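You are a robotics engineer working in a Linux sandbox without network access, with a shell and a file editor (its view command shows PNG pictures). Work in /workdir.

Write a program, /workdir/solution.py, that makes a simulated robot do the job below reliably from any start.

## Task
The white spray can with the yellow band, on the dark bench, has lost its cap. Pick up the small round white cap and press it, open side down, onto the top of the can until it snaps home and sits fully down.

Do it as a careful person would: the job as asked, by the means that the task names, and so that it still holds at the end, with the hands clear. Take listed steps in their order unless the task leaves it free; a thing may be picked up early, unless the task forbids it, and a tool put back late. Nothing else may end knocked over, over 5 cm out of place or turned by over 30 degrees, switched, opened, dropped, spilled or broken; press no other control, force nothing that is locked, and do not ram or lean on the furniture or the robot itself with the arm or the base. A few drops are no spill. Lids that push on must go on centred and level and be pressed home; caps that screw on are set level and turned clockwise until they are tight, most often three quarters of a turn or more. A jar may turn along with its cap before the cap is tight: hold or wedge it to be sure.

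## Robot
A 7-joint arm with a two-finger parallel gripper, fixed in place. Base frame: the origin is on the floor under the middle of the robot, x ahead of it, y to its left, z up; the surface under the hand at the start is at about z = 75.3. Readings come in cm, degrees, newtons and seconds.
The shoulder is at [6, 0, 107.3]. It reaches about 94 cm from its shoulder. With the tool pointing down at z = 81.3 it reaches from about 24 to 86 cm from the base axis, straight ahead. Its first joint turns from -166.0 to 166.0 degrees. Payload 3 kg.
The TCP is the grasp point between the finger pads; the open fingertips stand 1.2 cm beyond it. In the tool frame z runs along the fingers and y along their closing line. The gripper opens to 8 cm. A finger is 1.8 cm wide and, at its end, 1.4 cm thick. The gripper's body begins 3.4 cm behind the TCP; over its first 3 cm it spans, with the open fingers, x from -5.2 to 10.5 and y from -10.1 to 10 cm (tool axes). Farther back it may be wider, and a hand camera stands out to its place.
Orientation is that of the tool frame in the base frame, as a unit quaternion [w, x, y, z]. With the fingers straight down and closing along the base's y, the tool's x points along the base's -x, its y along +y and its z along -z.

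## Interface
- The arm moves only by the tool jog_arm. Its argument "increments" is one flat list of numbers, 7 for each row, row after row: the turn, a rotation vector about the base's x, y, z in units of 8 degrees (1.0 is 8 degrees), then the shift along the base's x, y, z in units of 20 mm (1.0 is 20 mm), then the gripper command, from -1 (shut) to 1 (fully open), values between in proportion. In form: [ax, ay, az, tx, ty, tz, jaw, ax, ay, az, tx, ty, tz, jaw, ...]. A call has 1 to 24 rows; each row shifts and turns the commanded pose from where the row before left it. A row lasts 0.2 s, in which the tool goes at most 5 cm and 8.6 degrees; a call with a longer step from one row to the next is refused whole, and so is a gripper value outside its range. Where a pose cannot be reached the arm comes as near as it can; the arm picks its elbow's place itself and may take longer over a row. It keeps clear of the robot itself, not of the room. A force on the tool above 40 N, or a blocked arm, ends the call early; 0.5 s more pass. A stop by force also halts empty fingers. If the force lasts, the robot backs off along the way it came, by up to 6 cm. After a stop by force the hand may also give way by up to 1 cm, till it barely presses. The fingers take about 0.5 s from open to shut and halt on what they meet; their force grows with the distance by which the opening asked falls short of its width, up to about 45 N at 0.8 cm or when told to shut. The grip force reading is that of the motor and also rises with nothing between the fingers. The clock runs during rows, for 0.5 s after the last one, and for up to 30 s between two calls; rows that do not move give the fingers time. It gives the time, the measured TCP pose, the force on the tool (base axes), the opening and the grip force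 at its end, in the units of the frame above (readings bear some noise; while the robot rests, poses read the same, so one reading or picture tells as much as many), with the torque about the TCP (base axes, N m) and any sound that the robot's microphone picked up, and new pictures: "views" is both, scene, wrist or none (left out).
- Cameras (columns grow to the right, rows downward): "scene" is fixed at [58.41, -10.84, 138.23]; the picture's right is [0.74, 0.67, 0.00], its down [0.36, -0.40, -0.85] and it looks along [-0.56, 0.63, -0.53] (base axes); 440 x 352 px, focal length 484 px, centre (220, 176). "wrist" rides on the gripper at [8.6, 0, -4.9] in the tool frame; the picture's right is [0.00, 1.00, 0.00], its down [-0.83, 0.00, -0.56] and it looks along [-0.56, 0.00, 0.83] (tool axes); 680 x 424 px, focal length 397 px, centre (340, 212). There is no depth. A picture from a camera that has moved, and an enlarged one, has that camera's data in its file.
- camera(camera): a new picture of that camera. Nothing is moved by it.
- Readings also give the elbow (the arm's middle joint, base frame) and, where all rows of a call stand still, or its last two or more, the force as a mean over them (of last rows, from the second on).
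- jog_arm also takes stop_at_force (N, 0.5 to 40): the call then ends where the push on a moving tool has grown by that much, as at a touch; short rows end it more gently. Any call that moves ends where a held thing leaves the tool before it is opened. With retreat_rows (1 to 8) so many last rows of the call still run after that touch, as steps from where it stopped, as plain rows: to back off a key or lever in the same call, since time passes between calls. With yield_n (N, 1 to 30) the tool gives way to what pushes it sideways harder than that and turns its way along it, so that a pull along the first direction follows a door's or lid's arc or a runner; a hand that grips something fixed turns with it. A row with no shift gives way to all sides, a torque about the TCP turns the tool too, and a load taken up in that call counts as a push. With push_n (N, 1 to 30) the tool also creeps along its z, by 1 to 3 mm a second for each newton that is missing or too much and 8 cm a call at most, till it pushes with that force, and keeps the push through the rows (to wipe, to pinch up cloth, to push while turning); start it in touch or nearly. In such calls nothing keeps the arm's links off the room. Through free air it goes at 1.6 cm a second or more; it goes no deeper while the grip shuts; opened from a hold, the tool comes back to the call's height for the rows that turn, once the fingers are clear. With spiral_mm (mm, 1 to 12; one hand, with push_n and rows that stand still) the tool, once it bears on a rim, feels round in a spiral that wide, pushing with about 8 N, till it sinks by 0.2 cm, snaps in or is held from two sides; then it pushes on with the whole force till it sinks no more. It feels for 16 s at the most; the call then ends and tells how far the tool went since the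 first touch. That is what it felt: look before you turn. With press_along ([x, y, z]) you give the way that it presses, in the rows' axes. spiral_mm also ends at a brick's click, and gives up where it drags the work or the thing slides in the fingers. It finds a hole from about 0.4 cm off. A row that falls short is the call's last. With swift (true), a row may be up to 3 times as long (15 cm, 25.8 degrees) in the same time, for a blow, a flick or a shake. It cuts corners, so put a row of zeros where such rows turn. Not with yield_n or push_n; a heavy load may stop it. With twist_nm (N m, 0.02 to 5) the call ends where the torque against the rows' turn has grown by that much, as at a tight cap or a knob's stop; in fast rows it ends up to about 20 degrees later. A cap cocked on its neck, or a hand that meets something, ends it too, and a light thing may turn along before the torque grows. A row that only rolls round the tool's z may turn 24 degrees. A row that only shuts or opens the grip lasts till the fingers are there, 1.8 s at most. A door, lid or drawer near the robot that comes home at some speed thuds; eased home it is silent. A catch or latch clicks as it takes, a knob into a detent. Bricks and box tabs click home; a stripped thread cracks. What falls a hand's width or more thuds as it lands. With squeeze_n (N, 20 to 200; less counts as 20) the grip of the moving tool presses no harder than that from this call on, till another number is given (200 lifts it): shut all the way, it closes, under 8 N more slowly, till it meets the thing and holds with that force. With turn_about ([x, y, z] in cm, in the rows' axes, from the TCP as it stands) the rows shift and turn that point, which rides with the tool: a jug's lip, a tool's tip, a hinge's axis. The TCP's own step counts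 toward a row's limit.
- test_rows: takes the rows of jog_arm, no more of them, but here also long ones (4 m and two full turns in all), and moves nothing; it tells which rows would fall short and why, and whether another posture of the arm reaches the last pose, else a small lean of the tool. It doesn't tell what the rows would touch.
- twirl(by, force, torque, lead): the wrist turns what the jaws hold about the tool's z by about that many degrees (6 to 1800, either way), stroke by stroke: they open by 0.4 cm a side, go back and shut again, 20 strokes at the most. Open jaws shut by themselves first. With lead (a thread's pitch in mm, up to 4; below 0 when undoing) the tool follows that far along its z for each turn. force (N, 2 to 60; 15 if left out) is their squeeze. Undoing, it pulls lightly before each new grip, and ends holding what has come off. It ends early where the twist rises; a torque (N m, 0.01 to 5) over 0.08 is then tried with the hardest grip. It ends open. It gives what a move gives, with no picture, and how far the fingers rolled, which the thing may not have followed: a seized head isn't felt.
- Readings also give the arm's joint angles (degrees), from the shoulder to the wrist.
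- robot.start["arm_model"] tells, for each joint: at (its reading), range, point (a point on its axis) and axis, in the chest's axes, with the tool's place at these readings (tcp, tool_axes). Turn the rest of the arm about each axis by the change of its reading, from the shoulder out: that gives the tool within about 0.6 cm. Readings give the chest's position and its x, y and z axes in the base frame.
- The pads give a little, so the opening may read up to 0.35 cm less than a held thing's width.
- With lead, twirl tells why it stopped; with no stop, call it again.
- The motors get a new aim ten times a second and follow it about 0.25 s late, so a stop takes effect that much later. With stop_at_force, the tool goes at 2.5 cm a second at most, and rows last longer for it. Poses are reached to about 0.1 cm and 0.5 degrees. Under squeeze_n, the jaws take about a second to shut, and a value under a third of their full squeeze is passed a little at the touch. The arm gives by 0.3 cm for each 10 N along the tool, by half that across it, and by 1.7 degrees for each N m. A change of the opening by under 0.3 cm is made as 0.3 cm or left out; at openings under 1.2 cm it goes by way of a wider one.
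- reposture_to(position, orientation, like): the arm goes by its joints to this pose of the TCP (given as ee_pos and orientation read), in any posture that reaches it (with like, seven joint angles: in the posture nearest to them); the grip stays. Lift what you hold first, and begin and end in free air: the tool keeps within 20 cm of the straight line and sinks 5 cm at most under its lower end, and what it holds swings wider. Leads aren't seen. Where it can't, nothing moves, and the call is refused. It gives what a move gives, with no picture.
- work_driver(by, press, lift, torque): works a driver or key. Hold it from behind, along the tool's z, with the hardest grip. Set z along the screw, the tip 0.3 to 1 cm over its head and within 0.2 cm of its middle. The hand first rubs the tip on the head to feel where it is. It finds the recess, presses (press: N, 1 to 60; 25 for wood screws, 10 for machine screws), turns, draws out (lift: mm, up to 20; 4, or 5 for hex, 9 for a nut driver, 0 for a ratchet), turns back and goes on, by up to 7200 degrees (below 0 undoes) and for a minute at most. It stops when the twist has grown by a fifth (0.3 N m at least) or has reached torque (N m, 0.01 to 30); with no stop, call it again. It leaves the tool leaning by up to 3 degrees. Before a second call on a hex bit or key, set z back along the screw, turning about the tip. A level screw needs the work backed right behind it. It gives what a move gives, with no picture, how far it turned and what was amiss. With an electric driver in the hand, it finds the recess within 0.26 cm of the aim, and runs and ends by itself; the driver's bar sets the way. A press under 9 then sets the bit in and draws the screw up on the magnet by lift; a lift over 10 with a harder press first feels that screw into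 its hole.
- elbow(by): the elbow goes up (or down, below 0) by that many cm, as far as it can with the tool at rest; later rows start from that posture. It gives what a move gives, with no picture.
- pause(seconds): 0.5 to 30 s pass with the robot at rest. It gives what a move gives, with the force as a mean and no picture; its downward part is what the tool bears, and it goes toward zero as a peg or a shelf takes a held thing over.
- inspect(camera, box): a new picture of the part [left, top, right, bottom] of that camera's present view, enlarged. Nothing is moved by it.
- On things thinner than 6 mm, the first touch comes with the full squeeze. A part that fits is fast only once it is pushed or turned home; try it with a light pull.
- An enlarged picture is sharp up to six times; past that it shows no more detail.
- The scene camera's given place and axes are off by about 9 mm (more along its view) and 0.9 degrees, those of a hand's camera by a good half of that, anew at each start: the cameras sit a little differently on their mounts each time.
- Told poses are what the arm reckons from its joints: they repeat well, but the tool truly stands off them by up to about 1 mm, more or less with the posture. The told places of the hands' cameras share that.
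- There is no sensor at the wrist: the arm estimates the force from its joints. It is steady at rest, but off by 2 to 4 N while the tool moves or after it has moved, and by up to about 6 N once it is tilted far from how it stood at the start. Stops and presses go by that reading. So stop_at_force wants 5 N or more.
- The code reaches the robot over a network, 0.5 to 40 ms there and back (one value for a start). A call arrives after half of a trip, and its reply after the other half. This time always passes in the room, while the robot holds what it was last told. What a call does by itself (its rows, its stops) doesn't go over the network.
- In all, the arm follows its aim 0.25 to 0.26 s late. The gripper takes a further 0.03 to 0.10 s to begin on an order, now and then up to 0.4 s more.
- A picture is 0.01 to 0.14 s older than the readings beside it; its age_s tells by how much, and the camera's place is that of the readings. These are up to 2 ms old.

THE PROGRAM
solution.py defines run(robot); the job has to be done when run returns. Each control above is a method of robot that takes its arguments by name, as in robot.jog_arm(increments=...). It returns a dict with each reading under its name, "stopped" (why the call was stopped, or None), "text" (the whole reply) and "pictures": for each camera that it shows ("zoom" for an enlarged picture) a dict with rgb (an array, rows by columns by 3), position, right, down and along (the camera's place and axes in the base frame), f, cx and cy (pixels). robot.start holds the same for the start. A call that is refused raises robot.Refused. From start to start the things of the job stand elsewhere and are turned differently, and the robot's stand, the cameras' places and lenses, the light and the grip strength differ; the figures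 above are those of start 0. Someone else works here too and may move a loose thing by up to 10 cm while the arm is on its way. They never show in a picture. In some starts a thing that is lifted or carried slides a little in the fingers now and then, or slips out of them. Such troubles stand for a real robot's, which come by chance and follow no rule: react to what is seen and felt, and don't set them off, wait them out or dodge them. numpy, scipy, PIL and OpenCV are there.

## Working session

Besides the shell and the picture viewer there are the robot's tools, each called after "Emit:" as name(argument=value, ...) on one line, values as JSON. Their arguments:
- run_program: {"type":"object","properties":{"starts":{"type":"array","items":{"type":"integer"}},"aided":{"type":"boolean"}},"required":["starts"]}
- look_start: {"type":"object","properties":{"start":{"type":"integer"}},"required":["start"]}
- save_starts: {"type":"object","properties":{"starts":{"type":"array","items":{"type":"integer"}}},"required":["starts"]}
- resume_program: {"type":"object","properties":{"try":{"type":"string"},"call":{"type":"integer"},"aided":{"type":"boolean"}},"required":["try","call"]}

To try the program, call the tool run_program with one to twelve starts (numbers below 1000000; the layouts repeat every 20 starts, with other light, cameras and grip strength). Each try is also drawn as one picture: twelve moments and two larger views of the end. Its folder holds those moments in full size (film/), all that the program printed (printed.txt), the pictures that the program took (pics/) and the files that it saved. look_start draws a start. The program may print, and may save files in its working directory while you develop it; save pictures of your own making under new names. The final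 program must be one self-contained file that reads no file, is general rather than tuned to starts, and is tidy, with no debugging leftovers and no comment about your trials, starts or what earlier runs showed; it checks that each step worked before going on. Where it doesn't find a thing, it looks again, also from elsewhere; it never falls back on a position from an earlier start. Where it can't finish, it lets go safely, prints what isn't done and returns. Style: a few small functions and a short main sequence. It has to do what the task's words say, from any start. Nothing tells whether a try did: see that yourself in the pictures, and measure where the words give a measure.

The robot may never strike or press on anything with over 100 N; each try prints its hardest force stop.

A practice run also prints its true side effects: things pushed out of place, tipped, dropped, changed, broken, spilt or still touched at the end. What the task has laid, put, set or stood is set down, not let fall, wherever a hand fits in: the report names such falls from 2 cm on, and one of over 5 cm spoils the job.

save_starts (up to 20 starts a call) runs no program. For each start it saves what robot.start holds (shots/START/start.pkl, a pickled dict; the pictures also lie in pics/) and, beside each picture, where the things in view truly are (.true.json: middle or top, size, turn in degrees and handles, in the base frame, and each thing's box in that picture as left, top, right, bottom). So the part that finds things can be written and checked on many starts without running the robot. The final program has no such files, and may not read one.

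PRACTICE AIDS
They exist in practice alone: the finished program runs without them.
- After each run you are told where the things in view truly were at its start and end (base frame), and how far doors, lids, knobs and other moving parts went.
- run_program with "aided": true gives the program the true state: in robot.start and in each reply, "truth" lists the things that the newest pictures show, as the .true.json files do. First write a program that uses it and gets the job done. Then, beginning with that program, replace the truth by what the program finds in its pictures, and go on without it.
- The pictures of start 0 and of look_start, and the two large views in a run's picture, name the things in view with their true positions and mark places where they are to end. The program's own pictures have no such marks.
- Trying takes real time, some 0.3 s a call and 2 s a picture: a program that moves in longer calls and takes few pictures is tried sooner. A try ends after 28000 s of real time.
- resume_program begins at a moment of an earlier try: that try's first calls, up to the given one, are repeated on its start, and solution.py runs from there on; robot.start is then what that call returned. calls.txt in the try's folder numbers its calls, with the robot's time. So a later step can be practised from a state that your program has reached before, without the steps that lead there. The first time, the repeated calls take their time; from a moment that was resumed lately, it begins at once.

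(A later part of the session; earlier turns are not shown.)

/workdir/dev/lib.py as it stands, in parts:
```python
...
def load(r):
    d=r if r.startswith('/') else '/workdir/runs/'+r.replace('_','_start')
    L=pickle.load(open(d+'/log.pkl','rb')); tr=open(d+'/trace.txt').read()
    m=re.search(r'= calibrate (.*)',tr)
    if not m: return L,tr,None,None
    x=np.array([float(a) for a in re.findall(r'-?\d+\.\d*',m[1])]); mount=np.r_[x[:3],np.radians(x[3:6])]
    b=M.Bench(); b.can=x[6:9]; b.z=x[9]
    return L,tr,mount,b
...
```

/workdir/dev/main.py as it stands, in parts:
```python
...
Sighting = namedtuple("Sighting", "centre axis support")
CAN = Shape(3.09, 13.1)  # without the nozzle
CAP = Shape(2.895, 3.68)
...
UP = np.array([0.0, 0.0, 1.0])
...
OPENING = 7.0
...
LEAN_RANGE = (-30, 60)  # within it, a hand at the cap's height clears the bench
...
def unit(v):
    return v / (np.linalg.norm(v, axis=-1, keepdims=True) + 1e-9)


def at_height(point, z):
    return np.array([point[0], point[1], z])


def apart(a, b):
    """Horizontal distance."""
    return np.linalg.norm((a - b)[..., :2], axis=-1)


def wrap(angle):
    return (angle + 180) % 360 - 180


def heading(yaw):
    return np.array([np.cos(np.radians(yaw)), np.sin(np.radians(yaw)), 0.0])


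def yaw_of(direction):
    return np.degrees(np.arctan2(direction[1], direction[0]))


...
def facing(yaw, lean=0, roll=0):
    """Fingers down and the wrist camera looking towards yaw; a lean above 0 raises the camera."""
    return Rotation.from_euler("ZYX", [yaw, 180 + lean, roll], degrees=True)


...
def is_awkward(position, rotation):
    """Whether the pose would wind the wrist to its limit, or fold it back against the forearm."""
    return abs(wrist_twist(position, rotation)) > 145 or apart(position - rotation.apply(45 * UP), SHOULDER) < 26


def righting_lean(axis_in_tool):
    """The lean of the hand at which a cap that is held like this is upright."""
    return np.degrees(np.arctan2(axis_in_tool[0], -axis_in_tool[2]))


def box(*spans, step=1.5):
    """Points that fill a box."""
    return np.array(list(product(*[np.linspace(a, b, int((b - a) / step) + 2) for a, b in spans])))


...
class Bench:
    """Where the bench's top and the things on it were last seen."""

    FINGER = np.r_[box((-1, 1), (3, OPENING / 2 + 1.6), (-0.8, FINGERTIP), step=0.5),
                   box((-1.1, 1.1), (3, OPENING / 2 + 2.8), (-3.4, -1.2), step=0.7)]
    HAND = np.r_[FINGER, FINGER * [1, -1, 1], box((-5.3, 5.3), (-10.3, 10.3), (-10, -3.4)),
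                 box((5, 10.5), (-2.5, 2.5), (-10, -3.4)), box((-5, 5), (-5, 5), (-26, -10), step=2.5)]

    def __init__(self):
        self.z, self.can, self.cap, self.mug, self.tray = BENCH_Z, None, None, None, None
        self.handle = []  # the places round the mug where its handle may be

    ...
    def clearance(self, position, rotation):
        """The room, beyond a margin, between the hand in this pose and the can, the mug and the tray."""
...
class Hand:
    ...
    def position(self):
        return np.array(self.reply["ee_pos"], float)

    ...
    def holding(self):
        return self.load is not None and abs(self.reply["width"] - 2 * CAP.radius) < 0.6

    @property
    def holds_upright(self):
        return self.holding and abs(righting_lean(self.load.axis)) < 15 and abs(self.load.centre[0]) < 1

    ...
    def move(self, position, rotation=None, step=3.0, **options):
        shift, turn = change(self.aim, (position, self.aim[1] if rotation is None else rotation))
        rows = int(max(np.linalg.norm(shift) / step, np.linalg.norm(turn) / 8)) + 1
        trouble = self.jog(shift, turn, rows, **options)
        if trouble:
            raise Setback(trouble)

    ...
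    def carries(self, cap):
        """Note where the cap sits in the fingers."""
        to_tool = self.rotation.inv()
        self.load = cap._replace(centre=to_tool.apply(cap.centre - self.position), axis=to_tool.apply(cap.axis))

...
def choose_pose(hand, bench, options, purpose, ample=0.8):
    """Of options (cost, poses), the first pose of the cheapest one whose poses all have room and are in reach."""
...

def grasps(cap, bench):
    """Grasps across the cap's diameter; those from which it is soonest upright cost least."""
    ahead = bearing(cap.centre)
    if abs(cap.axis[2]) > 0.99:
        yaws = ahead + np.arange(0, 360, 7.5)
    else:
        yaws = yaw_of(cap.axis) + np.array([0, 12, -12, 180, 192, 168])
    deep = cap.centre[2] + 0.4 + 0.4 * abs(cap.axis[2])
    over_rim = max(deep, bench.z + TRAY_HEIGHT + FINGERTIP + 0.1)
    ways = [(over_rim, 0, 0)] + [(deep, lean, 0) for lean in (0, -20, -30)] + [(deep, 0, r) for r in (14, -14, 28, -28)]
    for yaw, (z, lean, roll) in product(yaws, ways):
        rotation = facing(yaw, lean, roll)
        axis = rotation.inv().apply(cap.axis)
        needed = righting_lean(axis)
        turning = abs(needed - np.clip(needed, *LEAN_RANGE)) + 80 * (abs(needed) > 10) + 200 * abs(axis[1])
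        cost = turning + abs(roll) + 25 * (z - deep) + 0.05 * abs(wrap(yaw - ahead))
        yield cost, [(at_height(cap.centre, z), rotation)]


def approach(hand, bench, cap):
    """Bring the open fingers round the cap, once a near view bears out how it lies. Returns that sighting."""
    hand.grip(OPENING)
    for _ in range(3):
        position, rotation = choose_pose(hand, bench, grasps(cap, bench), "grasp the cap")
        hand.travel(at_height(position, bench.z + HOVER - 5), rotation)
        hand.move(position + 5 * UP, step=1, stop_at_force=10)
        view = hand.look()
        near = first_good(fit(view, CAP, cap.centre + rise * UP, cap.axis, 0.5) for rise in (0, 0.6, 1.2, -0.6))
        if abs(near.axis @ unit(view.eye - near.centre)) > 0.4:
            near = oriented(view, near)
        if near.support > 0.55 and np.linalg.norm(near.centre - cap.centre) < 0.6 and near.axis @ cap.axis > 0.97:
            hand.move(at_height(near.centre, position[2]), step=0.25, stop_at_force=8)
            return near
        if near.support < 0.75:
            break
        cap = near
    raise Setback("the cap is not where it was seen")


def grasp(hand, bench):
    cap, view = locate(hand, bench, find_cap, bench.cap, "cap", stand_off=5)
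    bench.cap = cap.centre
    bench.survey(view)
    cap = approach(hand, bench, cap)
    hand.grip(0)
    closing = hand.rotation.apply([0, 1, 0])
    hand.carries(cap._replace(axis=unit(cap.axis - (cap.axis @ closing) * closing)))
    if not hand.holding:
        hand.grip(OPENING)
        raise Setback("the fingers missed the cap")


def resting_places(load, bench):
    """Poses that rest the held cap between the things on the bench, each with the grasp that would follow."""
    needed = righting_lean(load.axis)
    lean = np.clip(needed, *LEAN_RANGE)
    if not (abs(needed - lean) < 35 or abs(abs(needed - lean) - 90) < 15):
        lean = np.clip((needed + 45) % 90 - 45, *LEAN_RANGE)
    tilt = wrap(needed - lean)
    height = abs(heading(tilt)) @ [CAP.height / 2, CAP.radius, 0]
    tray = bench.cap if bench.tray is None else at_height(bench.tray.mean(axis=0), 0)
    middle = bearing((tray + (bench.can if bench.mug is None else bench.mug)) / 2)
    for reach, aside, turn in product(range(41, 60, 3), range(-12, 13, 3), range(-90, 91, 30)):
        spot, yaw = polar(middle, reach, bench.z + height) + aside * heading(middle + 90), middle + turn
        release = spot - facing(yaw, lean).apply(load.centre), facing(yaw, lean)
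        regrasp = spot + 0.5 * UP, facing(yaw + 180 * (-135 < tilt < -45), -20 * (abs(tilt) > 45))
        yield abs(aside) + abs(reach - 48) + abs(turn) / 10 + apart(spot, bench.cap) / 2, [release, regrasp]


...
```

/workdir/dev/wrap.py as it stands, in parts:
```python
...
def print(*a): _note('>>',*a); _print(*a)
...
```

View /workdir/runs/030_start555668/film.png

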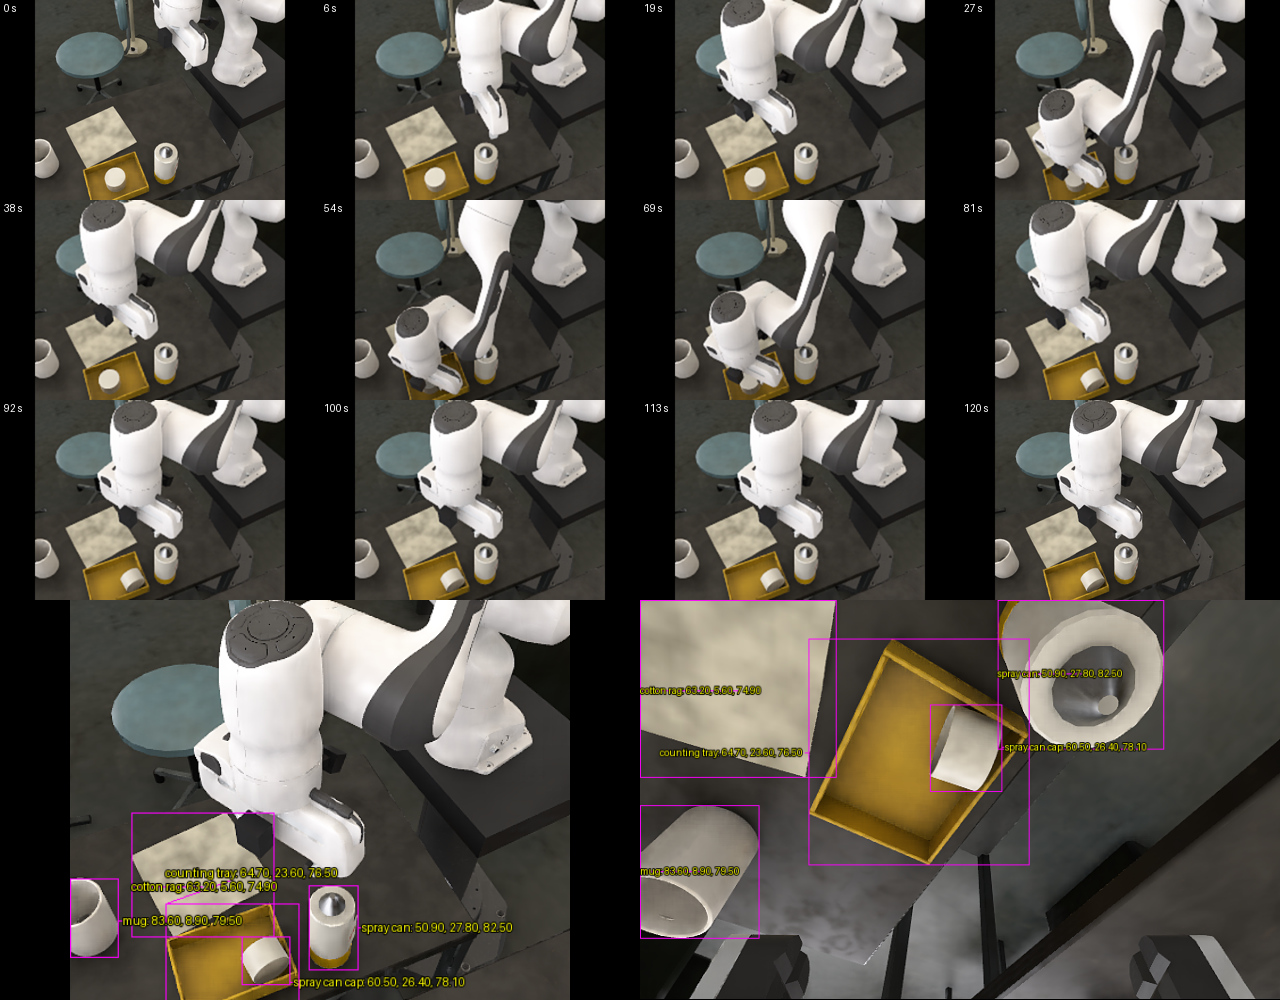

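```bash
cd /workdir; paste -sd'|' runs/030_start555668/calls.txt; ls runs/030_start555668/pics | grep png | paste -sd' '; cat dev/wrap.py dev/hooks.py; cat dev/story.py
```

```text
1 0.0 s camera|2 1.1 s test_rows|3 3.0 s jog_arm|4 3.0 s camera|5 3.8 s camera|6 5.5 s jog_arm|7 5.5 s camera|8 7.5 s jog_arm|9 7.5 s camera|10 9.6 s jog_arm|11 9.6 s camera|12 13.2 s camera|13 13.4 s test_rows|14 14.1 s jog_arm|15 16.3 s jog_arm|16 16.4 s camera|17 19.3 s jog_arm|18 20.2 s test_rows|19 21.3 s jog_arm|20 26.8 s jog_arm|21 26.8 s camera|22 31.6 s jog_arm|23 32.9 s jog_arm|24 34.2 s jog_arm|25 35.8 s jog_arm|26 35.8 s test_rows|27 37.3 s jog_arm|28 38.3 s jog_arm|29 38.3 s camera|30 40.9 s jog_arm|31 41.6 s test_rows|32 42.7 s jog_arm|33 48.2 s jog_arm|34 48.2 s camera|35 53.0 s jog_arm|36 54.3 s jog_arm|37 55.7 s jog_arm|38 57.2 s jog_arm|39 57.2 s test_rows|40 58.5 s jog_arm|41 59.5 s jog_arm|42 59.5 s camera|43 62.0 s jog_arm|44 62.7 s test_rows|45 63.8 s jog_arm|46 69.3 s jog_arm|47 69.3 s camera|48 74.1 s jog_arm|49 75.4 s jog_arm|50 77.2 s jog_arm|51 78.7 s jog_arm|52 78.8 s test_rows|53 79.9 s jog_arm|54 80.9 s jog_arm|55 80.9 s camera|56 81.8 s test_rows|57 83.0 s jog_arm|58 83.0 s camera|59 86.4 s jog_arm|60 86.5 s test_rows|61 87.2 s jog_arm|62 87.3 s camera|63 90.9 s jog_arm|64 91.0 s test_rows|65 91.8 s jog_arm|66 91.8 s camera|67 95.3 s jog_arm|68 95.4 s test_rows|69 96.1 s jog_arm|70 96.2 s camera|71 99.7 s jog_arm|72 99.8 s test_rows|73 100.5 s jog_arm|74 100.5 s camera|75 104.2 s jog_arm|76 104.3 s test_rows|77 105.0 s jog_arm|78 105.1 s camera|79 108.9 s jog_arm|80 109.0 s test_rows|81 109.7 s jog_arm|82 109.7 s camera|83 113.3 s jog_arm|84 113.5 s test_rows|85 114.2 s jog_arm|86 114.2 s camera|87 117.9 s jog_arm|88 119.3 s jog_arm|89 120.1 s jog_arm
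000_scene.png 000_wrist.png 001_scene.png 004_wrist.png 005_wrist.png 008_wrist.png 010_wrist.png 012_wrist.png 013_scene.png 017_wrist.png 024_wrist.png 034_wrist.png 040_wrist.png 050_wrist.png 056_wrist.png 066_wrist.png 069_wrist.png 074_wrist.png 079_wrist.png 083_wrist.png 088_wrist.png 093_wrist.png 097_wrist.png 102_wrist.png


# ---- practice logging (never part of the final file)
import pickle as _pk
_run = run
def _note(*a):
    with open('trace.txt','a') as f: _print(*a,file=f)
_print = print
def print(*a): _note('>>',*a); _print(*a)
class _Log:
    def __init__(s, r): s._r=r; s.start=r.start; s.Refused=r.Refused; s.log=[('start',{},r.start)]
    def __getattr__(s, name):
        f=getattr(s._r,name)
        def g(**kw):
            r=f(**kw); s.log.append((name,kw,r))
            k={a:b for a,b in kw.items() if a!='increments'}
            tr=[(t['name'][-3:],*t['centre'],t['tilt']) for t in r.get('truth',[]) if t['name'].startswith(('spray','count'))]
            ex={a:b for a,b in r.items() if a not in('text','time','ee_pos','orientation','contact_force','ft_torque','width','gripper_force','joint angles','elbow','chest position','chest axes','truth','pictures','mean force') and not a.startswith('joints allow') and b is not None}
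            if name in('camera','inspect'): _note(f"#{len(s.log)-1} {kw['camera']} {tr}".replace("'",""))
            elif name=='test_rows': _note(f"#{len(s.log)-1} test {r['text'][:200]}")
            else: _note(f"#{len(s.log)-1} {name[:3]} {list(k.values())} t={r.get('time')} p={r.get('ee_pos')} F={r.get('contact_force')} w={r.get('width')} { {a:str(b)[:70] for a,b in ex.items() if not a.startswith('stopped in')} or ''}".replace("'",""))
            return r
        return g
def run(robot):
    np.set_printoptions(precision=2,suppress=True)
    L=_Log(robot)
    try: _run(L)
    finally: _pk.dump(L.log,open('log.pkl','wb'))

def _trace(name, fmt=None):
    f=globals()[name]
    def g(*a,**k):
        r=f(*a,**k); _note('  =',name,fmt(r,*a) if fmt else r); return r
    globals()[name]=g
_s=lambda s,*a: None if s is None else f'{s.centre} {s.axis} {s.support:.2f}'
_trace('find_can',_s); _trace('find_cap',_s); _trace('press')
_trace('calibrate',lambda r,h,b: f'{h.mount[:3]} {np.degrees(h.mount[3:])} {b.can} z={b.z:.2f}')
_trace('see_held_cap',lambda r,h,v: f'{r} {_s(h.load)}')
_trace('is_seated',lambda r,v,b: f'{r} {b.can+SEAT}'); _trace('first_good',_s)
_trace('choose_pose',lambda r,h,b,o,p: f'{p} {r[0]} yaw {yaw_of(r[1].apply([0,1,0]))-90:.0f} lean {np.degrees(np.arcsin(r[1].apply([1,0,0])[2])):.0f} room {b.clearance(*r):.2f} mug {b.mug}')
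_trace('find_tray_rim',lambda r,*a: None if r is None else f'{r.mean(0)} {np.round(cv2.minAreaRect(np.float32(r))[1],1)}')
import sys,glob,re
for d in sorted(glob.glob(f'/workdir/runs/{sys.argv[1]}_*'),key=lambda d:int(d.split('start')[1])):
    if len(sys.argv)>2 and d.split('start')[1] not in sys.argv[2:]: continue
    print('==',d.split('/')[-1]); on=False; truth=''; n=0
    for l in open(d+'/trace.txt'):
        l=re.sub(r' +',' ',l.strip())
        if l.startswith('>>'): on=True
        m=re.match(r'(#\d+) wrist',l)
        if m: t=re.search(r'\(cap, ([^)]*)',l); truth=m[1]+' T:'+(t[1] if t else '-')
        if on and n<int(__import__('os').environ.get('N',12)) and (l.startswith(('>>','= find_cap','= first_good','= choose')) or ('stopped' in l and 'jog [6]' not in l and 'left the' not in l) or 'see_held_cap False' in l):
            if 'practice' in l: continue
            n+=1; print('  ',re.sub(r' mug .*','',l)[:130].replace('= choose_pose ','').replace('= find_cap ',''),truth if '_cap ' in l or 'first_g' in l else '')
```

```bash
cd /workdir; cat runs/030_start555668/pics/069_wrist.json; cat > dev/off1.py <<'E'
import sys,json; sys.path.insert(0,'/workdir/dev')
import numpy as np, cv2
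from main import *
np.set_printoptions(precision=2,suppress=True)
def pic(d,n):
    j=json.load(open(f'{d}/pics/{n}.json')); j=j.get('camera',j) if isinstance(j.get('camera'),dict) else j
    j['rgb']=cv2.imread(f'{d}/pics/{n}.png')[...,::-1].copy(); return j
E
python3 - <<'E'
import json; print(json.load(open('/workdir/runs/030_start555668/pics/069_wrist.json')).keys())
E
```

```text
{"position": [48.03, 20.49, 105.01], "right": [-0.4371, 0.8994, -0.0059], "down": [0.7411, 0.3638, 0.5642], "along": [0.5096, 0.2423, -0.8256], "f": 397.0, "cx": 340.0, "cy": 212.0, "age_s": 0.025}dict_keys(['position', 'right', 'down', 'along', 'f', 'cx', 'cy', 'age_s'])
```

View /workdir/runs/030_start555668/pics/069_wrist.png

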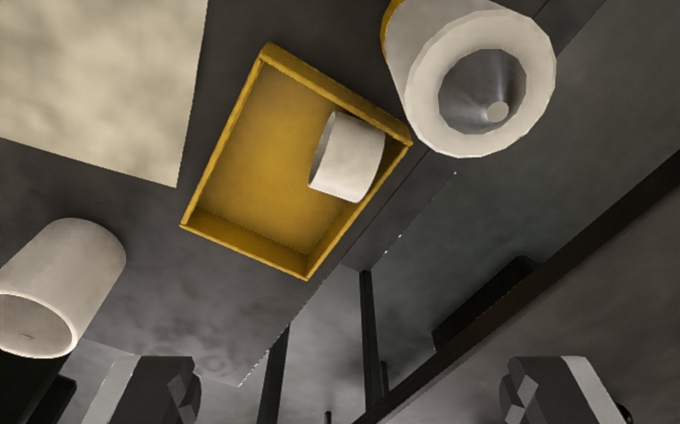

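```bash
cd /workdir; cat > dev/lay.py <<'E'
import glob,pickle,json,collections
L=collections.defaultdict(dict)
for f in glob.glob('/workdir/shots/*/pics/*.true.json'):
    s=int(f.split('/')[3])%20
    j=json.load(open(f))
    for t in (j if isinstance(j,list) else j.get('things',[])):
        if t['name'] in('spray can','counting tray','mug'): L[s].setdefault(t['name'],t)
pickle.dump(dict(L),open('/workdir/dev/lay.pkl','wb'))
for s in sorted(L): print(s,{k:(v['centre']) for k,v in L[s].items()})
print(L[0])
E
python3 dev/lay.py
```

```text
0 {'spray can': [23.3, 34.7, 83.0], 'counting tray': [26.1, 67.6, 77.0]}
1 {'spray can': [6.1, 53.9, 81.7], 'counting tray': [19.5, 70.0, 75.8], 'mug': [42.4, 76.8, 78.8]}
2 {'spray can': [19.6, 33.3, 82.7]}
3 {'spray can': [16.2, 53.1, 83.7], 'counting tray': [28.8, 69.3, 77.7]}
4 {'spray can': [25.1, 44.0, 83.4]}
5 {'spray can': [41.7, -5.8, 82.2]}
6 {'spray can': [38.7, 25.7, 83.3]}
7 {'spray can': [3.1, 41.5, 83.7], 'counting tray': [24.5, 68.7, 77.7], 'mug': [47.8, 73.7, 80.7]}
8 {'spray can': [50.9, 27.8, 82.3], 'counting tray': [64.7, 23.6, 76.3]}
9 {'spray can': [14.3, 46.8, 81.7], 'counting tray': [28.7, 67.3, 76.4]}
10 {'spray can': [16.6, 38.0, 83.3], 'counting tray': [24.3, 65.9, 77.4], 'mug': [47.6, 71.3, 80.4]}
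11 {'spray can': [29.9, 27.6, 81.7]}
12 {'spray can': [13.3, 40.1, 82.2], 'counting tray': [29.5, 69.0, 76.2]}
13 {'spray can': [32.2, 35.9, 83.4]}
14 {'spray can': [34.0, 35.1, 82.1], 'counting tray': [29.8, 67.8, 76.1]}
15 {'spray can': [12.2, 54.5, 81.9], 'counting tray': [24.8, 65.4, 77.7]}
16 {'spray can': [20.0, 32.6, 83.6], 'counting tray': [24.6, 72.1, 77.6]}
17 {'spray can': [25.6, 45.0, 83.4]}
18 {'spray can': [23.1, 30.4, 82.4]}
19 {'spray can': [18.9, 60.8, 83.0]}
{'spray can': {'name': 'spray can', 'centre': [23.3, 34.7, 83.0], 'size': [6.2, 6.2, 15.5], 'yaw': 58.0, 'tilt': 0, 'foot_top_z': [75.3, 90.8], 'box': [55, 111, 210, 264]}, 'counting tray': {'name': 'counting tray', 'centre': [26.1, 67.6, 77.0], 'size': [16.0, 12.0, 3.5], 'yaw': 48.0, 'tilt': 0, 'foot_top_z': [75.3, 78.8], 'box': [425, 67, 650, 272]}}
```

```bash
cd /workdir; cat > dev/mc.py <<'E'
import sys,importlib; sys.path.insert(0,'/workdir/dev')
import numpy as np, collections
M=importlib.import_module(sys.argv[1]); globals().update({k:v for k,v in vars(M).items() if not k.startswith('__')})
LAY=[(23.3,34.7,26.1,67.6,48),(6.2,53.9,19.6,70,50),(19.6,33.3,28.3,62.5,45),(16.2,53.1,28.8,69.3,43),(25.1,44,30,69.4,43),(41.7,-5.8,62.8,24.1,0),(38.7,25.8,62.7,32.8,0),(3.1,41.5,24.5,68.7,45),(51,27.8,64.7,23.6,-5),(14.3,46.8,28.7,67.3,47),(16.6,38,24.3,65.9,46),(29.9,27.6,27,65.2,48),(13.3,40.1,29.5,69.1,47),(32.2,35.9,34.6,65.2,44),(34,35.1,29.8,67.8,40),(12.3,54.5,24.8,65.4,47),(20,32.6,24.6,72.1,48),(25.6,45,28.9,68,45),(23.1,30.4,24.5,68.6,44),(18.9,60.8,30.2,69.1,41)]
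def bench_of(l):
    b=Bench(); cx,cy,tx,ty,a=LAY[l]; b.can=np.array([cx,cy,b.z+CAN.height/2]); t=np.array([tx,ty,0.]); u,v=heading(a),heading(a+90)
    c=np.array([(t+i*7.85*u+j*5.85*v)[:2] for i,j in((1,1),(1,-1),(-1,-1),(-1,1))])
    b.tray=np.linspace(c,np.roll(c,1,axis=0),40).reshape(-1,2); b.mug=at_height(t+20.1*u-12.9*v,b.z+4.7)
    return b,t,u,v
def ok(cap,b):
    return any(not is_awkward(*p[0]) and b.clearance(*p[0])>0 for _,p in grasps(cap,b))
if __name__=='__main__':
  rng=np.random.default_rng(0); R=collections.defaultdict(list)
  for l in range(20):
    b,t,u,v=bench_of(l)
    for k in range(20):
        for where in('tray','bench'):
          for kind in('lying','flat'):
            while 1:
                ax=heading(rng.uniform(0,360)) if kind=='lying' else UP
                ext=lambda d: abs(ax@d)*CAP.height/2+np.sqrt(1-(ax@d)**2)*CAP.radius
                if where=='tray':
                    p=t+np.clip(rng.uniform(-1.3,1.3),-1,1)*(7.7-ext(u))*u+np.clip(rng.uniform(-1.3,1.3),-1,1)*(5.7-ext(v))*v; z=.3; break
                p=at_height(t+rng.uniform(0,1)*(b.can-t),0)+rng.normal(0,6,3); z=0
                if (abs((p-t)@u)>8+ext(u) or abs((p-t)@v)>6+ext(v)) and (p-t)@v<8 and apart(p,b.can)>6 and apart(p,b.mug)>7: break
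            cap=Sighting(at_height(p,b.z+z+ext(UP)),ax,1)
            R[where,kind].append((l,ok(cap,b)))
  for k,r in R.items(): print(k,np.mean([o for _,o in r]),dict(collections.Counter(l for l,o in r if not o)))
E
time python3 dev/mc.py main
```

```text
('tray', 'lying') 0.975 {8: 3, 15: 1, 19: 6}
('tray', 'flat') 1.0 {}
('bench', 'lying') 0.705 {0: 7, 1: 13, 2: 5, 3: 11, 4: 7, 5: 3, 6: 10, 7: 3, 8: 7, 9: 5, 10: 2, 11: 1, 12: 5, 13: 4, 14: 5, 15: 9, 16: 1, 17: 10, 18: 1, 19: 9}
('bench', 'flat') 0.865 {1: 2, 2: 3, 3: 5, 4: 3, 5: 3, 6: 2, 7: 1, 8: 6, 9: 5, 10: 1, 12: 1, 13: 4, 14: 1, 15: 5, 16: 2, 17: 3, 19: 7}
real	2m4.557s
user	1m12.934s
sys	0m51.702s
```

```bash
cd /workdir; cat > dev/mc2.py <<'E'
import sys; sys.argv=['x','main']
from mc import *
import pickle,os
if not os.path.exists('/workdir/dev/fails.pkl'):
  rng=np.random.default_rng(1); F=[];N=collections.Counter()
  for l in range(20):
    b,t,u,v=bench_of(l)
    for k in range(15):
        for where,kind in(('tray','lying'),('bench','lying'),('bench','flat')):
            while 1:
                ax=heading(rng.uniform(0,360)) if kind=='lying' else UP
                ext=lambda d: abs(ax@d)*CAP.height/2+np.sqrt(1-(ax@d)**2)*CAP.radius
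                if where=='tray':
                    p=t+np.clip(rng.uniform(-1.3,1.3),-1,1)*(7.7-ext(u))*u+np.clip(rng.uniform(-1.3,1.3),-1,1)*(5.7-ext(v))*v; z=.3; break
                p=at_height(t+rng.uniform(0,1)*(b.can-t),0)+rng.normal(0,6,3); z=0
                if (abs((p-t)@u)>8+ext(u) or abs((p-t)@v)>6+ext(v)) and (p-t)@v<8 and apart(p,b.can)>6 and apart(p,b.mug)>7: break
            cap=Sighting(at_height(p,b.z+z+ext(UP)),ax,1); N[where,kind]+=1
            if not ok(cap,b): F.append((l,where,kind,tuple(cap)))
  pickle.dump(F,open('/workdir/dev/fails.pkl','wb'))
F=pickle.load(open('/workdir/dev/fails.pkl','rb'))
def feas(cap,b,dy,ways):
    deep = cap.centre[2] + 0.4 + 0.4 * abs(cap.axis[2])
    yaws=np.arange(0,360,15) if cap.axis[2]>.9 else yaw_of(cap.axis)+np.array(dy)
    for y in yaws:
        for dz,lean,roll in ways:
            p=at_height(cap.centre,deep+dz),facing(y,lean,roll)
            if not is_awkward(*p) and b.clearance(*p)>0: return True
    return False
D=[0,12,-12,180,192,168];E=[90,102,78,270,282,258]
C=collections.defaultdict(collections.Counter)
for l,w,k,c in F:
    b=bench_of(l)[0]; c=Sighting(*c); r={}
    r['a']=feas(c,b,D,[(0,30,0),(0,45,0),(0,60,0)])
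    if k=='lying':
        r['b']=feas(c,b,D,[(0,le,ro) for le in(-20,20,40) for ro in(14,-14,28,-28)])
        r['c']=feas(c,b,E,[(1.8,le,0) for le in(0,-30)])
        r['d']=feas(c,b,E,[(1.8,le,0) for le in(0,-30,60)])
        r['ad']=r['a'] or r['d']; r['ab']=r['a'] or r['b']
    r['any']=any(r.values()); r['n']=1
    for x in r: C[w,k][x]+=r[x]
for k in C: print(k,dict(C[k]))
E
cd dev; time OMP_NUM_THREADS=1 OPENBLAS_NUM_THREADS=1 python3 mc2.py
```

```text
('bench', 'lying') {'a': 26, 'b': 41, 'c': 39, 'd': 65, 'ad': 71, 'ab': 45, 'any': 75, 'n': 105}
('bench', 'flat') {'a': 16, 'any': 16, 'n': 31}
('tray', 'lying') {'a': 1, 'b': 1, 'c': 8, 'd': 8, 'ad': 8, 'ab': 1, 'any': 8, 'n': 9}
real	2m3.008s
user	1m11.911s
sys	0m50.613s
```

```bash
cd /workdir; cp dev/main.py dev/main_v1.py; cat dev/drop.py; python3 - <<'E'
s=open('dev/main.py').read()
def rep(a,b):
    global s
    assert s.count(a)==1,(a,s.count(a)); s=s.replace(a,b)
rep('''def box(*spans''','''def by_its_ends(axis_in_tool):
    """Whether the fingers close along the cap's axis, not across it."""
    return abs(axis_in_tool[1]) > 0.7


def box(*spans''')
rep("box((-1, 1), (3, OPENING / 2 + 1.6)","box((-1, 1), (CAP.height / 2, OPENING / 2 + 1.6)")
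rep('''        return self.load is not None and abs(self.reply["width"] - 2 * CAP.radius) < 0.6
''','''        if self.load is None:
            return False
        return abs(self.reply["width"] - (CAP.height if by_its_ends(self.load.axis) else 2 * CAP.radius)) < 0.6
''')
rep("abs(righting_lean(self.load.axis)) < 15 and","self.load.axis[2] < -0.965 and")
rep('''def grasps(cap, bench):''','''def side_grasps(cap, bench):''')
rep('''    ways = [(over_rim, 0, 0)] + [(deep, lean, 0) for lean in (0, -20, -30)] + [(deep, 0, r) for r in (14, -14, 28, -28)]
''','''    ways = [(over_rim, 0, 0)] + [(deep, lean, 0) for lean in (0, -20, *LEAN_RANGE)]
    ways += [(deep, 0, roll) for roll in (14, -14, 28, -28)]
''')
rep("cost = turning + abs(roll) + 25","cost = turning + abs(roll) + 2 * max(lean, 0) + 25")
rep('''def approach(hand''','''def end_grasps(cap):
    """Grasps of a cap on its side by its top and its rim: they only serve to get it out of a tight spot."""
    if abs(cap.axis[2]) > 0.25:
        return
    for turn, skew, lean in product((90, -90), (0, 12, -12), (0, *LEAN_RANGE)):
        rotation = facing(yaw_of(cap.axis) + turn + skew, lean)
        yield 200 + abs(lean) + 3 * abs(skew), [(cap.centre - rotation.apply((CAP.radius - 0.5) * UP), rotation)]


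def approach(hand''')
rep('''        position, rotation = choose_pose(hand, bench, grasps(cap, bench), "grasp the cap")''',
'''        position, rotation = choose_pose(hand, bench, [*side_grasps(cap, bench), *end_grasps(cap)], "grasp the cap")''')
rep("hand.move(at_height(near.centre, position[2]), step","hand.move(position + at_height(near.centre - cap.centre, 0), step")
rep('''    closing = hand.rotation.apply([0, 1, 0])
    hand.carries(cap._replace(axis=unit(cap.axis - (cap.axis @ closing) * closing)))
''','''    axis = hand.rotation.inv().apply(cap.axis)
    squared_up = unit(axis * ([0, 1, 0] if by_its_ends(axis) else [1, 0, 1]))
    hand.carries(cap._replace(axis=hand.rotation.apply(squared_up)))
''')
rep('''def resting_places(load, bench):
    """Poses that rest the held cap between the things on the bench, each with the grasp that would follow."""
    needed = righting_lean(load.axis)
    lean = np.clip(needed, *LEAN_RANGE)
    if not (abs(needed - lean) < 35 or abs(abs(needed - lean) - 90) < 15):
        lean = np.clip((needed + 45) % 90 - 45, *LEAN_RANGE)
    tilt = wrap(needed - lean)
    height = abs(heading(tilt)) @ [CAP.height / 2, CAP.radius, 0]
''','''def resting_lean(axis_in_tool):
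    """The lean at which the held cap comes to rest upright or, failing that, on its side or its top."""
    needed = 0 if by_its_ends(axis_in_tool) else righting_lean(axis_in_tool)
    lean = np.clip(needed, *LEAN_RANGE)
    if abs(needed - lean) < 35 or abs(abs(needed - lean) - 90) < 15:
        return lean
    return np.clip((needed + 45) % 90 - 45, *LEAN_RANGE)


def resting_places(load, bench):
    """Poses that rest the held cap between the things on the bench, each with the grasp that would follow."""
    lean = resting_lean(load.axis)
    axis = facing(0, lean).apply(load.axis)
    height = abs(axis[2]) * CAP.height / 2 + np.hypot(*axis[:2]) * CAP.radius
''')
rep("facing(yaw + 180 * (-135 < tilt < -45), -20 * (abs(tilt) > 45))","facing(yaw) if abs(axis[2]) > 0.7 else facing(yaw + yaw_of(-axis), -20)")
open('dev/main.py','w').write(s)
E
awk 'length>120' dev/main.py; cat dev/main.py dev/wrap.py dev/hooks.py > solution.py; python3 -c "import solution"
```

```text
# ---- practice: let the cap fall once, to exercise the recovery
_line_up=line_up; _state={'n':0}
def line_up(hand,bench):
    if _state['n']==0 and hand.holds_upright:
        _state['n']=1
        rng=np.random.default_rng(int(abs(hand.robot.start['ee_pos'][0])*100)+SEED)
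        p=at_height(bench.cap,bench.z+rng.uniform(10,14))+np.r_[rng.uniform(-2,2,2),0]
        hand.move(at_height(hand.aim[0],p[2]))
        for k in range(30):
            r=facing(bearing(p)+rng.uniform(-50,90),rng.choice([-40,-30,30,45]),0)
            if bench.is_clear([hand.aim,(p,r),(at_height(p,100),r)]) and hand.reaches(p,r,100): break
        else: r=hand.aim[1]
        hand.move(p,r)
        hand.grip(OPENING)
        raise Setback('practice drop',0)
    return _line_up(hand,bench)
SEED=0
```

Emit:
resume_program(try="030_start555668", call=54, aided=true)

```text
start 555668: the program ran to its end; ended at 226 s after 86 calls; force stops 0; side effects: none; picture: runs/031_start555668/film.png
truly, at the start (base frame, cm): spray can middle [50.9, 27.8, 82.5], turned -141.0 degrees; cotton rag middle [63.2, 5.6, 74.9], its own corners [[55.2, -4.1, 74.9], [72.9, -2.4, 74.9], [71.1, 15.3, 74.9], [53.7, 13.6, 74.9]], 100% lying open; spray can cap middle [64.7, 23.6, 77.1], turned -5.0 degrees; counting tray middle [64.7, 23.6, 76.5], turned -5.0 degrees
truly, at the end (base frame, cm): spray can middle [51.0, 27.8, 82.5], turned -141.0 degrees; spray can cap middle [51.0, 27.8, 89.9], turned -74.0 degrees; counting tray middle [64.7, 23.5, 76.5], turned -5.0 degrees; piercing punch middle [66.8, 52.1, 86.7], turned -45.0 degrees; cotton rag middle [63.2, 5.6, 74.9], its own corners [[55.3, -4.2, 74.9], [72.9, -2.4, 74.9], [71.0, 15.3, 74.9], [53.6, 13.5, 74.9]], 100% lying open; mug middle [83.6, 8.9, 79.5], turned -5.0 degrees
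Done: the cap has snapped home and sits fully down on the can.
```

View /workdir/runs/031_start555668/film.png

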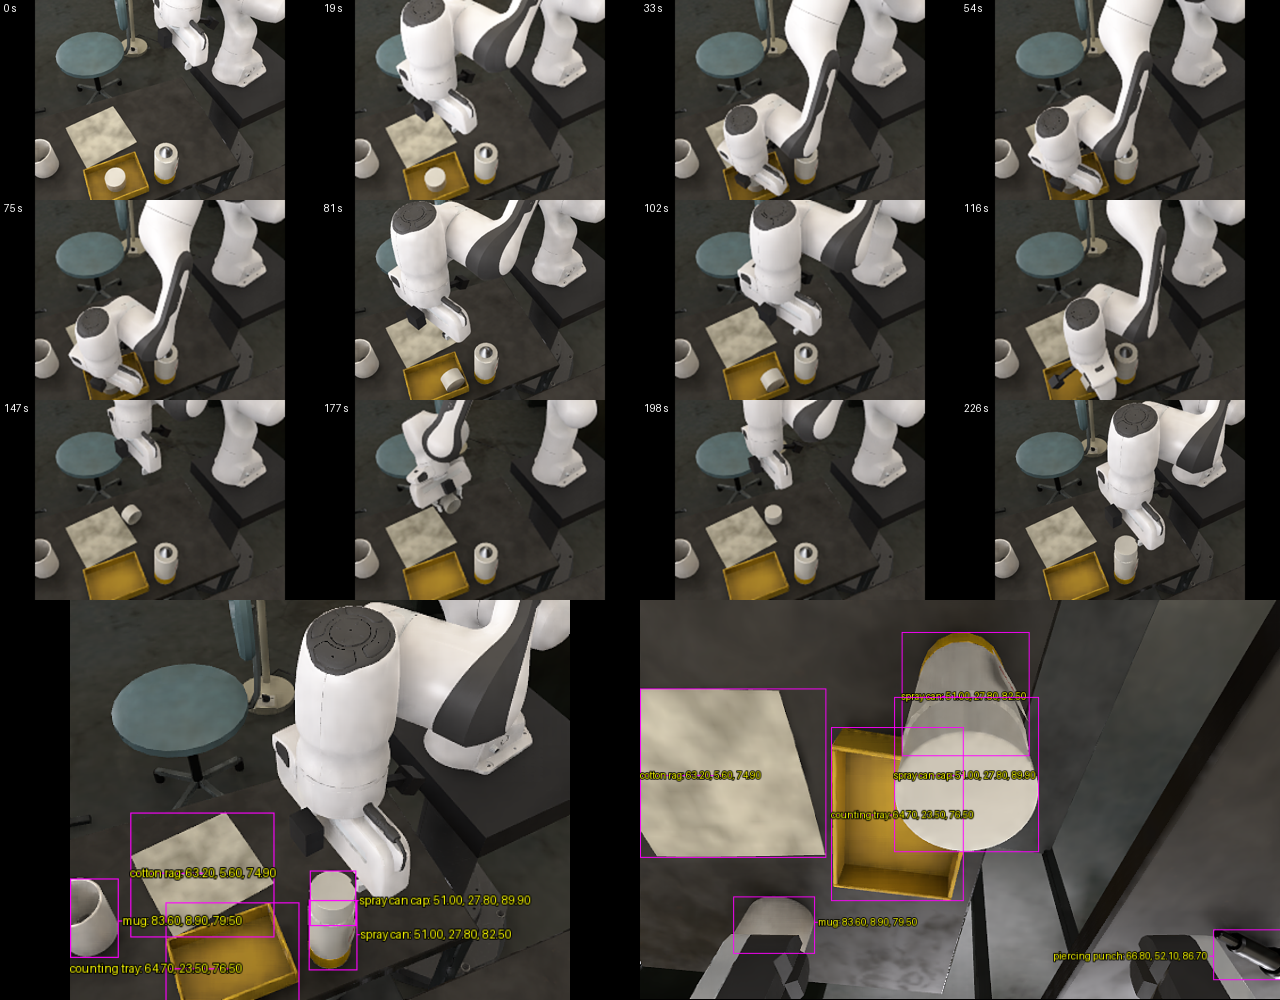

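```bash
cd /workdir; grep -v ' test ' runs/031_start555668/trace.txt | tr -s ' ' | cut -c1-190 | sed -n 18,75p
```

```text
 = calibrate [-0.35 0.04 0.9 ] [-0.2 -0.01 0.06] [50.91 27.77 81.18] z=74.63
#13 scene [(can, 50.9, 27.8, 82.5, 0), (cap, 60.5, 26.4, 78.1, 90), (ray, 64.7, 23.6, 76.5, 0)]
 = first_good [60.04 25.59 76.6 ] [-0.08 1. 0. ] 1.00
 = find_cap [60.04 25.59 76.6 ] [-0.08 1. 0. ] 1.00
#15 jog [] t=95.6 p=[52.73, 27.28, 100.1] F=[-0.4, 0.8, 0.9] w=7.99 
#16 jog [] t=97.8 p=[55.55, 23.45, 100.13] F=[0.6, -0.1, -0.5] w=7.99 
#17 wrist [(can, 50.9, 27.8, 82.5, 0), (cap, 60.5, 26.4, 78.1, 90), (ray, 64.7, 23.6, 76.5, 0)]
 = first_good [60.42 26.29 78.23] [-0.07 1. 0. ] 0.95
 = find_cap [60.42 26.29 78.23] [ 0.07 -1. -0. ] 0.95
 = find_can [50.95 27.84 81.19] [0. 0. 1.] 1.00
 = find_tray_rim [64.68 23.52] [11.9 15.8]
#18 jog [30] t=101.9 p=[55.58, 23.43, 100.12] F=[0.5, 0.0, -0.9] w=6.98 
 = choose_pose grasp the cap [60.42 26.29 80.63] yaw -176 lean -0 room 0.20 mug [82.3 8.68 79.21]
#20 jog [] t=103.8 p=[58.02, 24.86, 95.18] F=[0.3, 1.8, 0.8] w=6.98 
#21 jog [] t=107.3 p=[60.37, 26.15, 95.15] F=[0.5, -1.1, 0.2] w=6.98 
#22 jog [10] t=111.6 p=[60.37, 26.18, 85.62] F=[-0.9, 1.3, 0.8] w=6.98 
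#23 wrist [(can, 50.9, 27.8, 82.5, 0), (cap, 60.5, 26.4, 78.1, 90), (ray, 64.7, 23.6, 76.5, 0)]
 = first_good [60.59 26.37 78.05] [ 0.08 -1. 0. ] 1.00
#24 jog [8] t=116.5 p=[60.63, 26.16, 80.56] F=[1.0, 0.5, 1.6] w=6.98 
#25 jog [30] t=117.8 p=[60.63, 26.16, 80.65] F=[0.3, 0.3, 1.5] w=3.67 
 = choose_pose set the cap down [53.03 5.27 80.12] yaw 13 lean -0 room 5.39 mug [82.3 8.68 79.21]
#28 jog [] t=121.5 p=[60.59, 26.19, 96.05] F=[1.1, 0.4, 1.7] w=3.67 
#29 jog [] t=125.2 p=[56.75, 15.63, 96.07] F=[-0.5, 2.4, -0.1] w=3.67 
#30 jog [] t=127.2 p=[52.95, 5.04, 96.11] F=[2.7, 0.6, 2.2] w=3.67 
#31 jog [10] t=133.6 p=[53.0, 5.1, 81.53] F=[0.0, 1.5, 1.4] w=3.67 
#32 jog [6] t=136.3 p=[53.01, 5.09, 80.27] F=[-0.2, 1.6, 1.8] w=3.67 {stopped: stopped in row 11: the force on the tool changed by as much as was ask}
#33 jog [30] t=137.6 p=[53.01, 5.09, 80.27] F=[-0.3, 1.8, 1.8] w=7.99 
#34 jog [] t=139.6 p=[52.99, 5.04, 100.12] F=[-0.2, 0.7, 1.8] w=7.99 
#36 jog [] t=140.5 p=[48.03, 4.27, 100.1] F=[-1.0, 1.4, 0.7] w=7.99 
#37 wrist [(can, 50.9, 27.8, 82.5, 0), (cap, 51.4, 4.6, 77.8, 90), (ray, 64.7, 23.5, 76.5, 0)]
 = first_good [51.27 4.64 77.92] [ 0.24 -0.97 -0.03] 1.00
 = find_cap [51.27 4.64 77.92] [-0.24 0.97 0.03] 1.00
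 = find_can [50.94 27.6 81.69] [0. 0. 1.] 0.70
 = find_tray_rim [64.91 23.54] [12. 16.1]
#38 jog [30] t=147.1 p=[48.08, 4.29, 100.09] F=[-0.1, 1.7, 0.9] w=6.98 
 = choose_pose grasp the cap [51.27 4.64 78.33] yaw -76 lean -30 room 3.08 mug [82.14 8.97 79.62]
#40 jog [] t=150.1 p=[51.28, 4.61, 95.23] F=[1.5, -1.4, 1.2] w=6.98 
#41 jog [10] t=155.4 p=[51.25, 4.57, 83.41] F=[1.1, 0.1, 2.2] w=6.98 
#42 wrist [(can, 50.9, 27.8, 82.5, 0), (cap, 51.4, 4.6, 77.8, 90), (ray, 64.7, 23.5, 76.5, 0)]
 = first_good [51.45 4.75 77.78] [-0.23 0.97 -0. ] 1.00
 = choose_pose grasp the cap [51.45 4.75 78.18] yaw -256 lean -30 room 7.47 mug [82.14 8.97 79.62]
#44 jog [] t=157.0 p=[51.22, 4.54, 95.19] F=[0.7, 1.7, 1.1] w=6.98 
#45 jog [] t=161.0 p=[51.41, 4.61, 95.24] F=[1.4, 0.7, 0.4] w=6.98 
#46 jog [] t=163.1 p=[51.53, 4.6, 95.25] F=[1.2, 2.5, -0.4] w=6.98 
#47 jog [10] t=168.5 p=[51.53, 4.68, 83.26] F=[0.2, 2.3, 1.2] w=6.98 
#48 wrist [(can, 50.9, 27.8, 82.5, 0), (cap, 51.4, 4.6, 77.8, 90), (ray, 64.7, 23.5, 76.5, 0)]
 = first_good [51.37 4.59 77.67] [ 0.23 -0.97 -0.01] 0.98
#49 jog [8] t=173.3 p=[51.52, 4.42, 78.2] F=[0.8, 2.2, -0.2] w=6.98 
#50 jog [30] t=174.6 p=[51.5, 4.43, 78.2] F=[1.1, 2.3, -0.1] w=5.76 
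 = choose_pose set the cap down [50.48 4.02 76.66] yaw -46 lean 60 room 6.78 mug [82.14 8.97 79.62]
#53 jog [] t=177.4 p=[51.49, 4.42, 84.24] F=[0.3, 2.0, 0.0] w=5.76 
#54 jog [] t=182.0 p=[50.74, 3.85, 84.18] F=[1.9, 2.5, 0.2] w=5.76 
#55 jog [10] t=184.9 p=[50.73, 3.78, 78.18] F=[-1.1, 0.8, 3.1] w=5.76 
#56 jog [6] t=187.5 p=[50.84, 3.81, 77.0] F=[0.6, 1.4, 1.5] w=5.76 {stopped: stopped in row 10: the force on the tool changed by as much as was ask}
#57 jog [30] t=188.8 p=[50.8, 3.83, 77.02] F=[0.5, 0.3, 4.9] w=7.96 
#58 jog [] t=191.0 p=[50.61, 3.84, 100.09] F=[2.8, 1.1, 0.8] w=7.96 
#60 jog [] t=193.5 p=[45.43, 3.75, 100.13] F=[0.5, 1.1, 1.2] w=7.96 
#61 wrist [(can, 50.9, 27.8, 82.5, 0), (cap, 50.6, 4.1, 76.7, 0), (ray, 64.7, 23.5, 76.5, 0)]
```

```bash
cd /workdir; cat > dev/tight.py <<'E'

# ---- practice: first put the cap right beside the can
_T={'stage':0}
_line_up,_side,_end,_rl,_rp,_sd=line_up,side_grasps,end_grasps,resting_lean,resting_places,set_down
def _lean(r): return np.degrees(np.arcsin(r.apply([1,0,0])[2]))
def line_up(hand,bench):
    _T.setdefault('rng',np.random.default_rng(int(abs(hand.robot.start['ee_pos'][0])*100)))
    _T.setdefault('kind',_T['rng'].choice(['flat','end','end','side']))
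    return False if _T['stage']<3 else _line_up(hand,bench)
def side_grasps(cap,bench):
    o=list(_side(cap,bench))
    if _T['stage']==1: return [x for x in o if abs(_lean(x[1][0][1])-(60 if _T['kind']=='flat' else -30))<1]
    if _T['stage']==2: return []
    return o
def resting_lean(a): return 60 if _T['stage']==1 else _rl(a)
def resting_places(load,bench):
    if _T['stage']==2 or (_T['stage']==1 and _T['kind']!='end'):
        _T['stage']=2
        mid=yaw_of(bench.cap-bench.can); o=[]
        for a in range(-80,81,10):
            for lean in (60,-30) if _T['kind']=='end' else (60,):
                d=_T['rng'].uniform(6.3,7.2); ax=facing(0,lean).apply(load.axis)
                h=abs(ax[2])*CAP.height/2+np.hypot(*ax[:2])*CAP.radius
                r=facing(mid+a+(0 if lean>0 else 180),lean)
                o.append((_T['rng'].uniform(0,100),[(at_height(bench.can+d*heading(mid+a),bench.z+h)-r.apply(load.centre),r)]))
        return o
    return _rp(load,bench)
def set_down(hand,bench):
    _sd(hand,bench); _T['stage']+=1
    if _T['stage']==3: print('practice: placed',_T['kind'],round(apart(bench.cap,bench.can),1))
E
cat dev/main.py dev/wrap.py dev/hooks.py dev/tight.py > solution.py; python3 -c "
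import solution as s; print(s.facing(0,60).apply([[1,0,0],[0,0,1]]))"
```

```text
[[-0.5        0.         0.8660254]
 [-0.8660254  0.        -0.5      ]]
```

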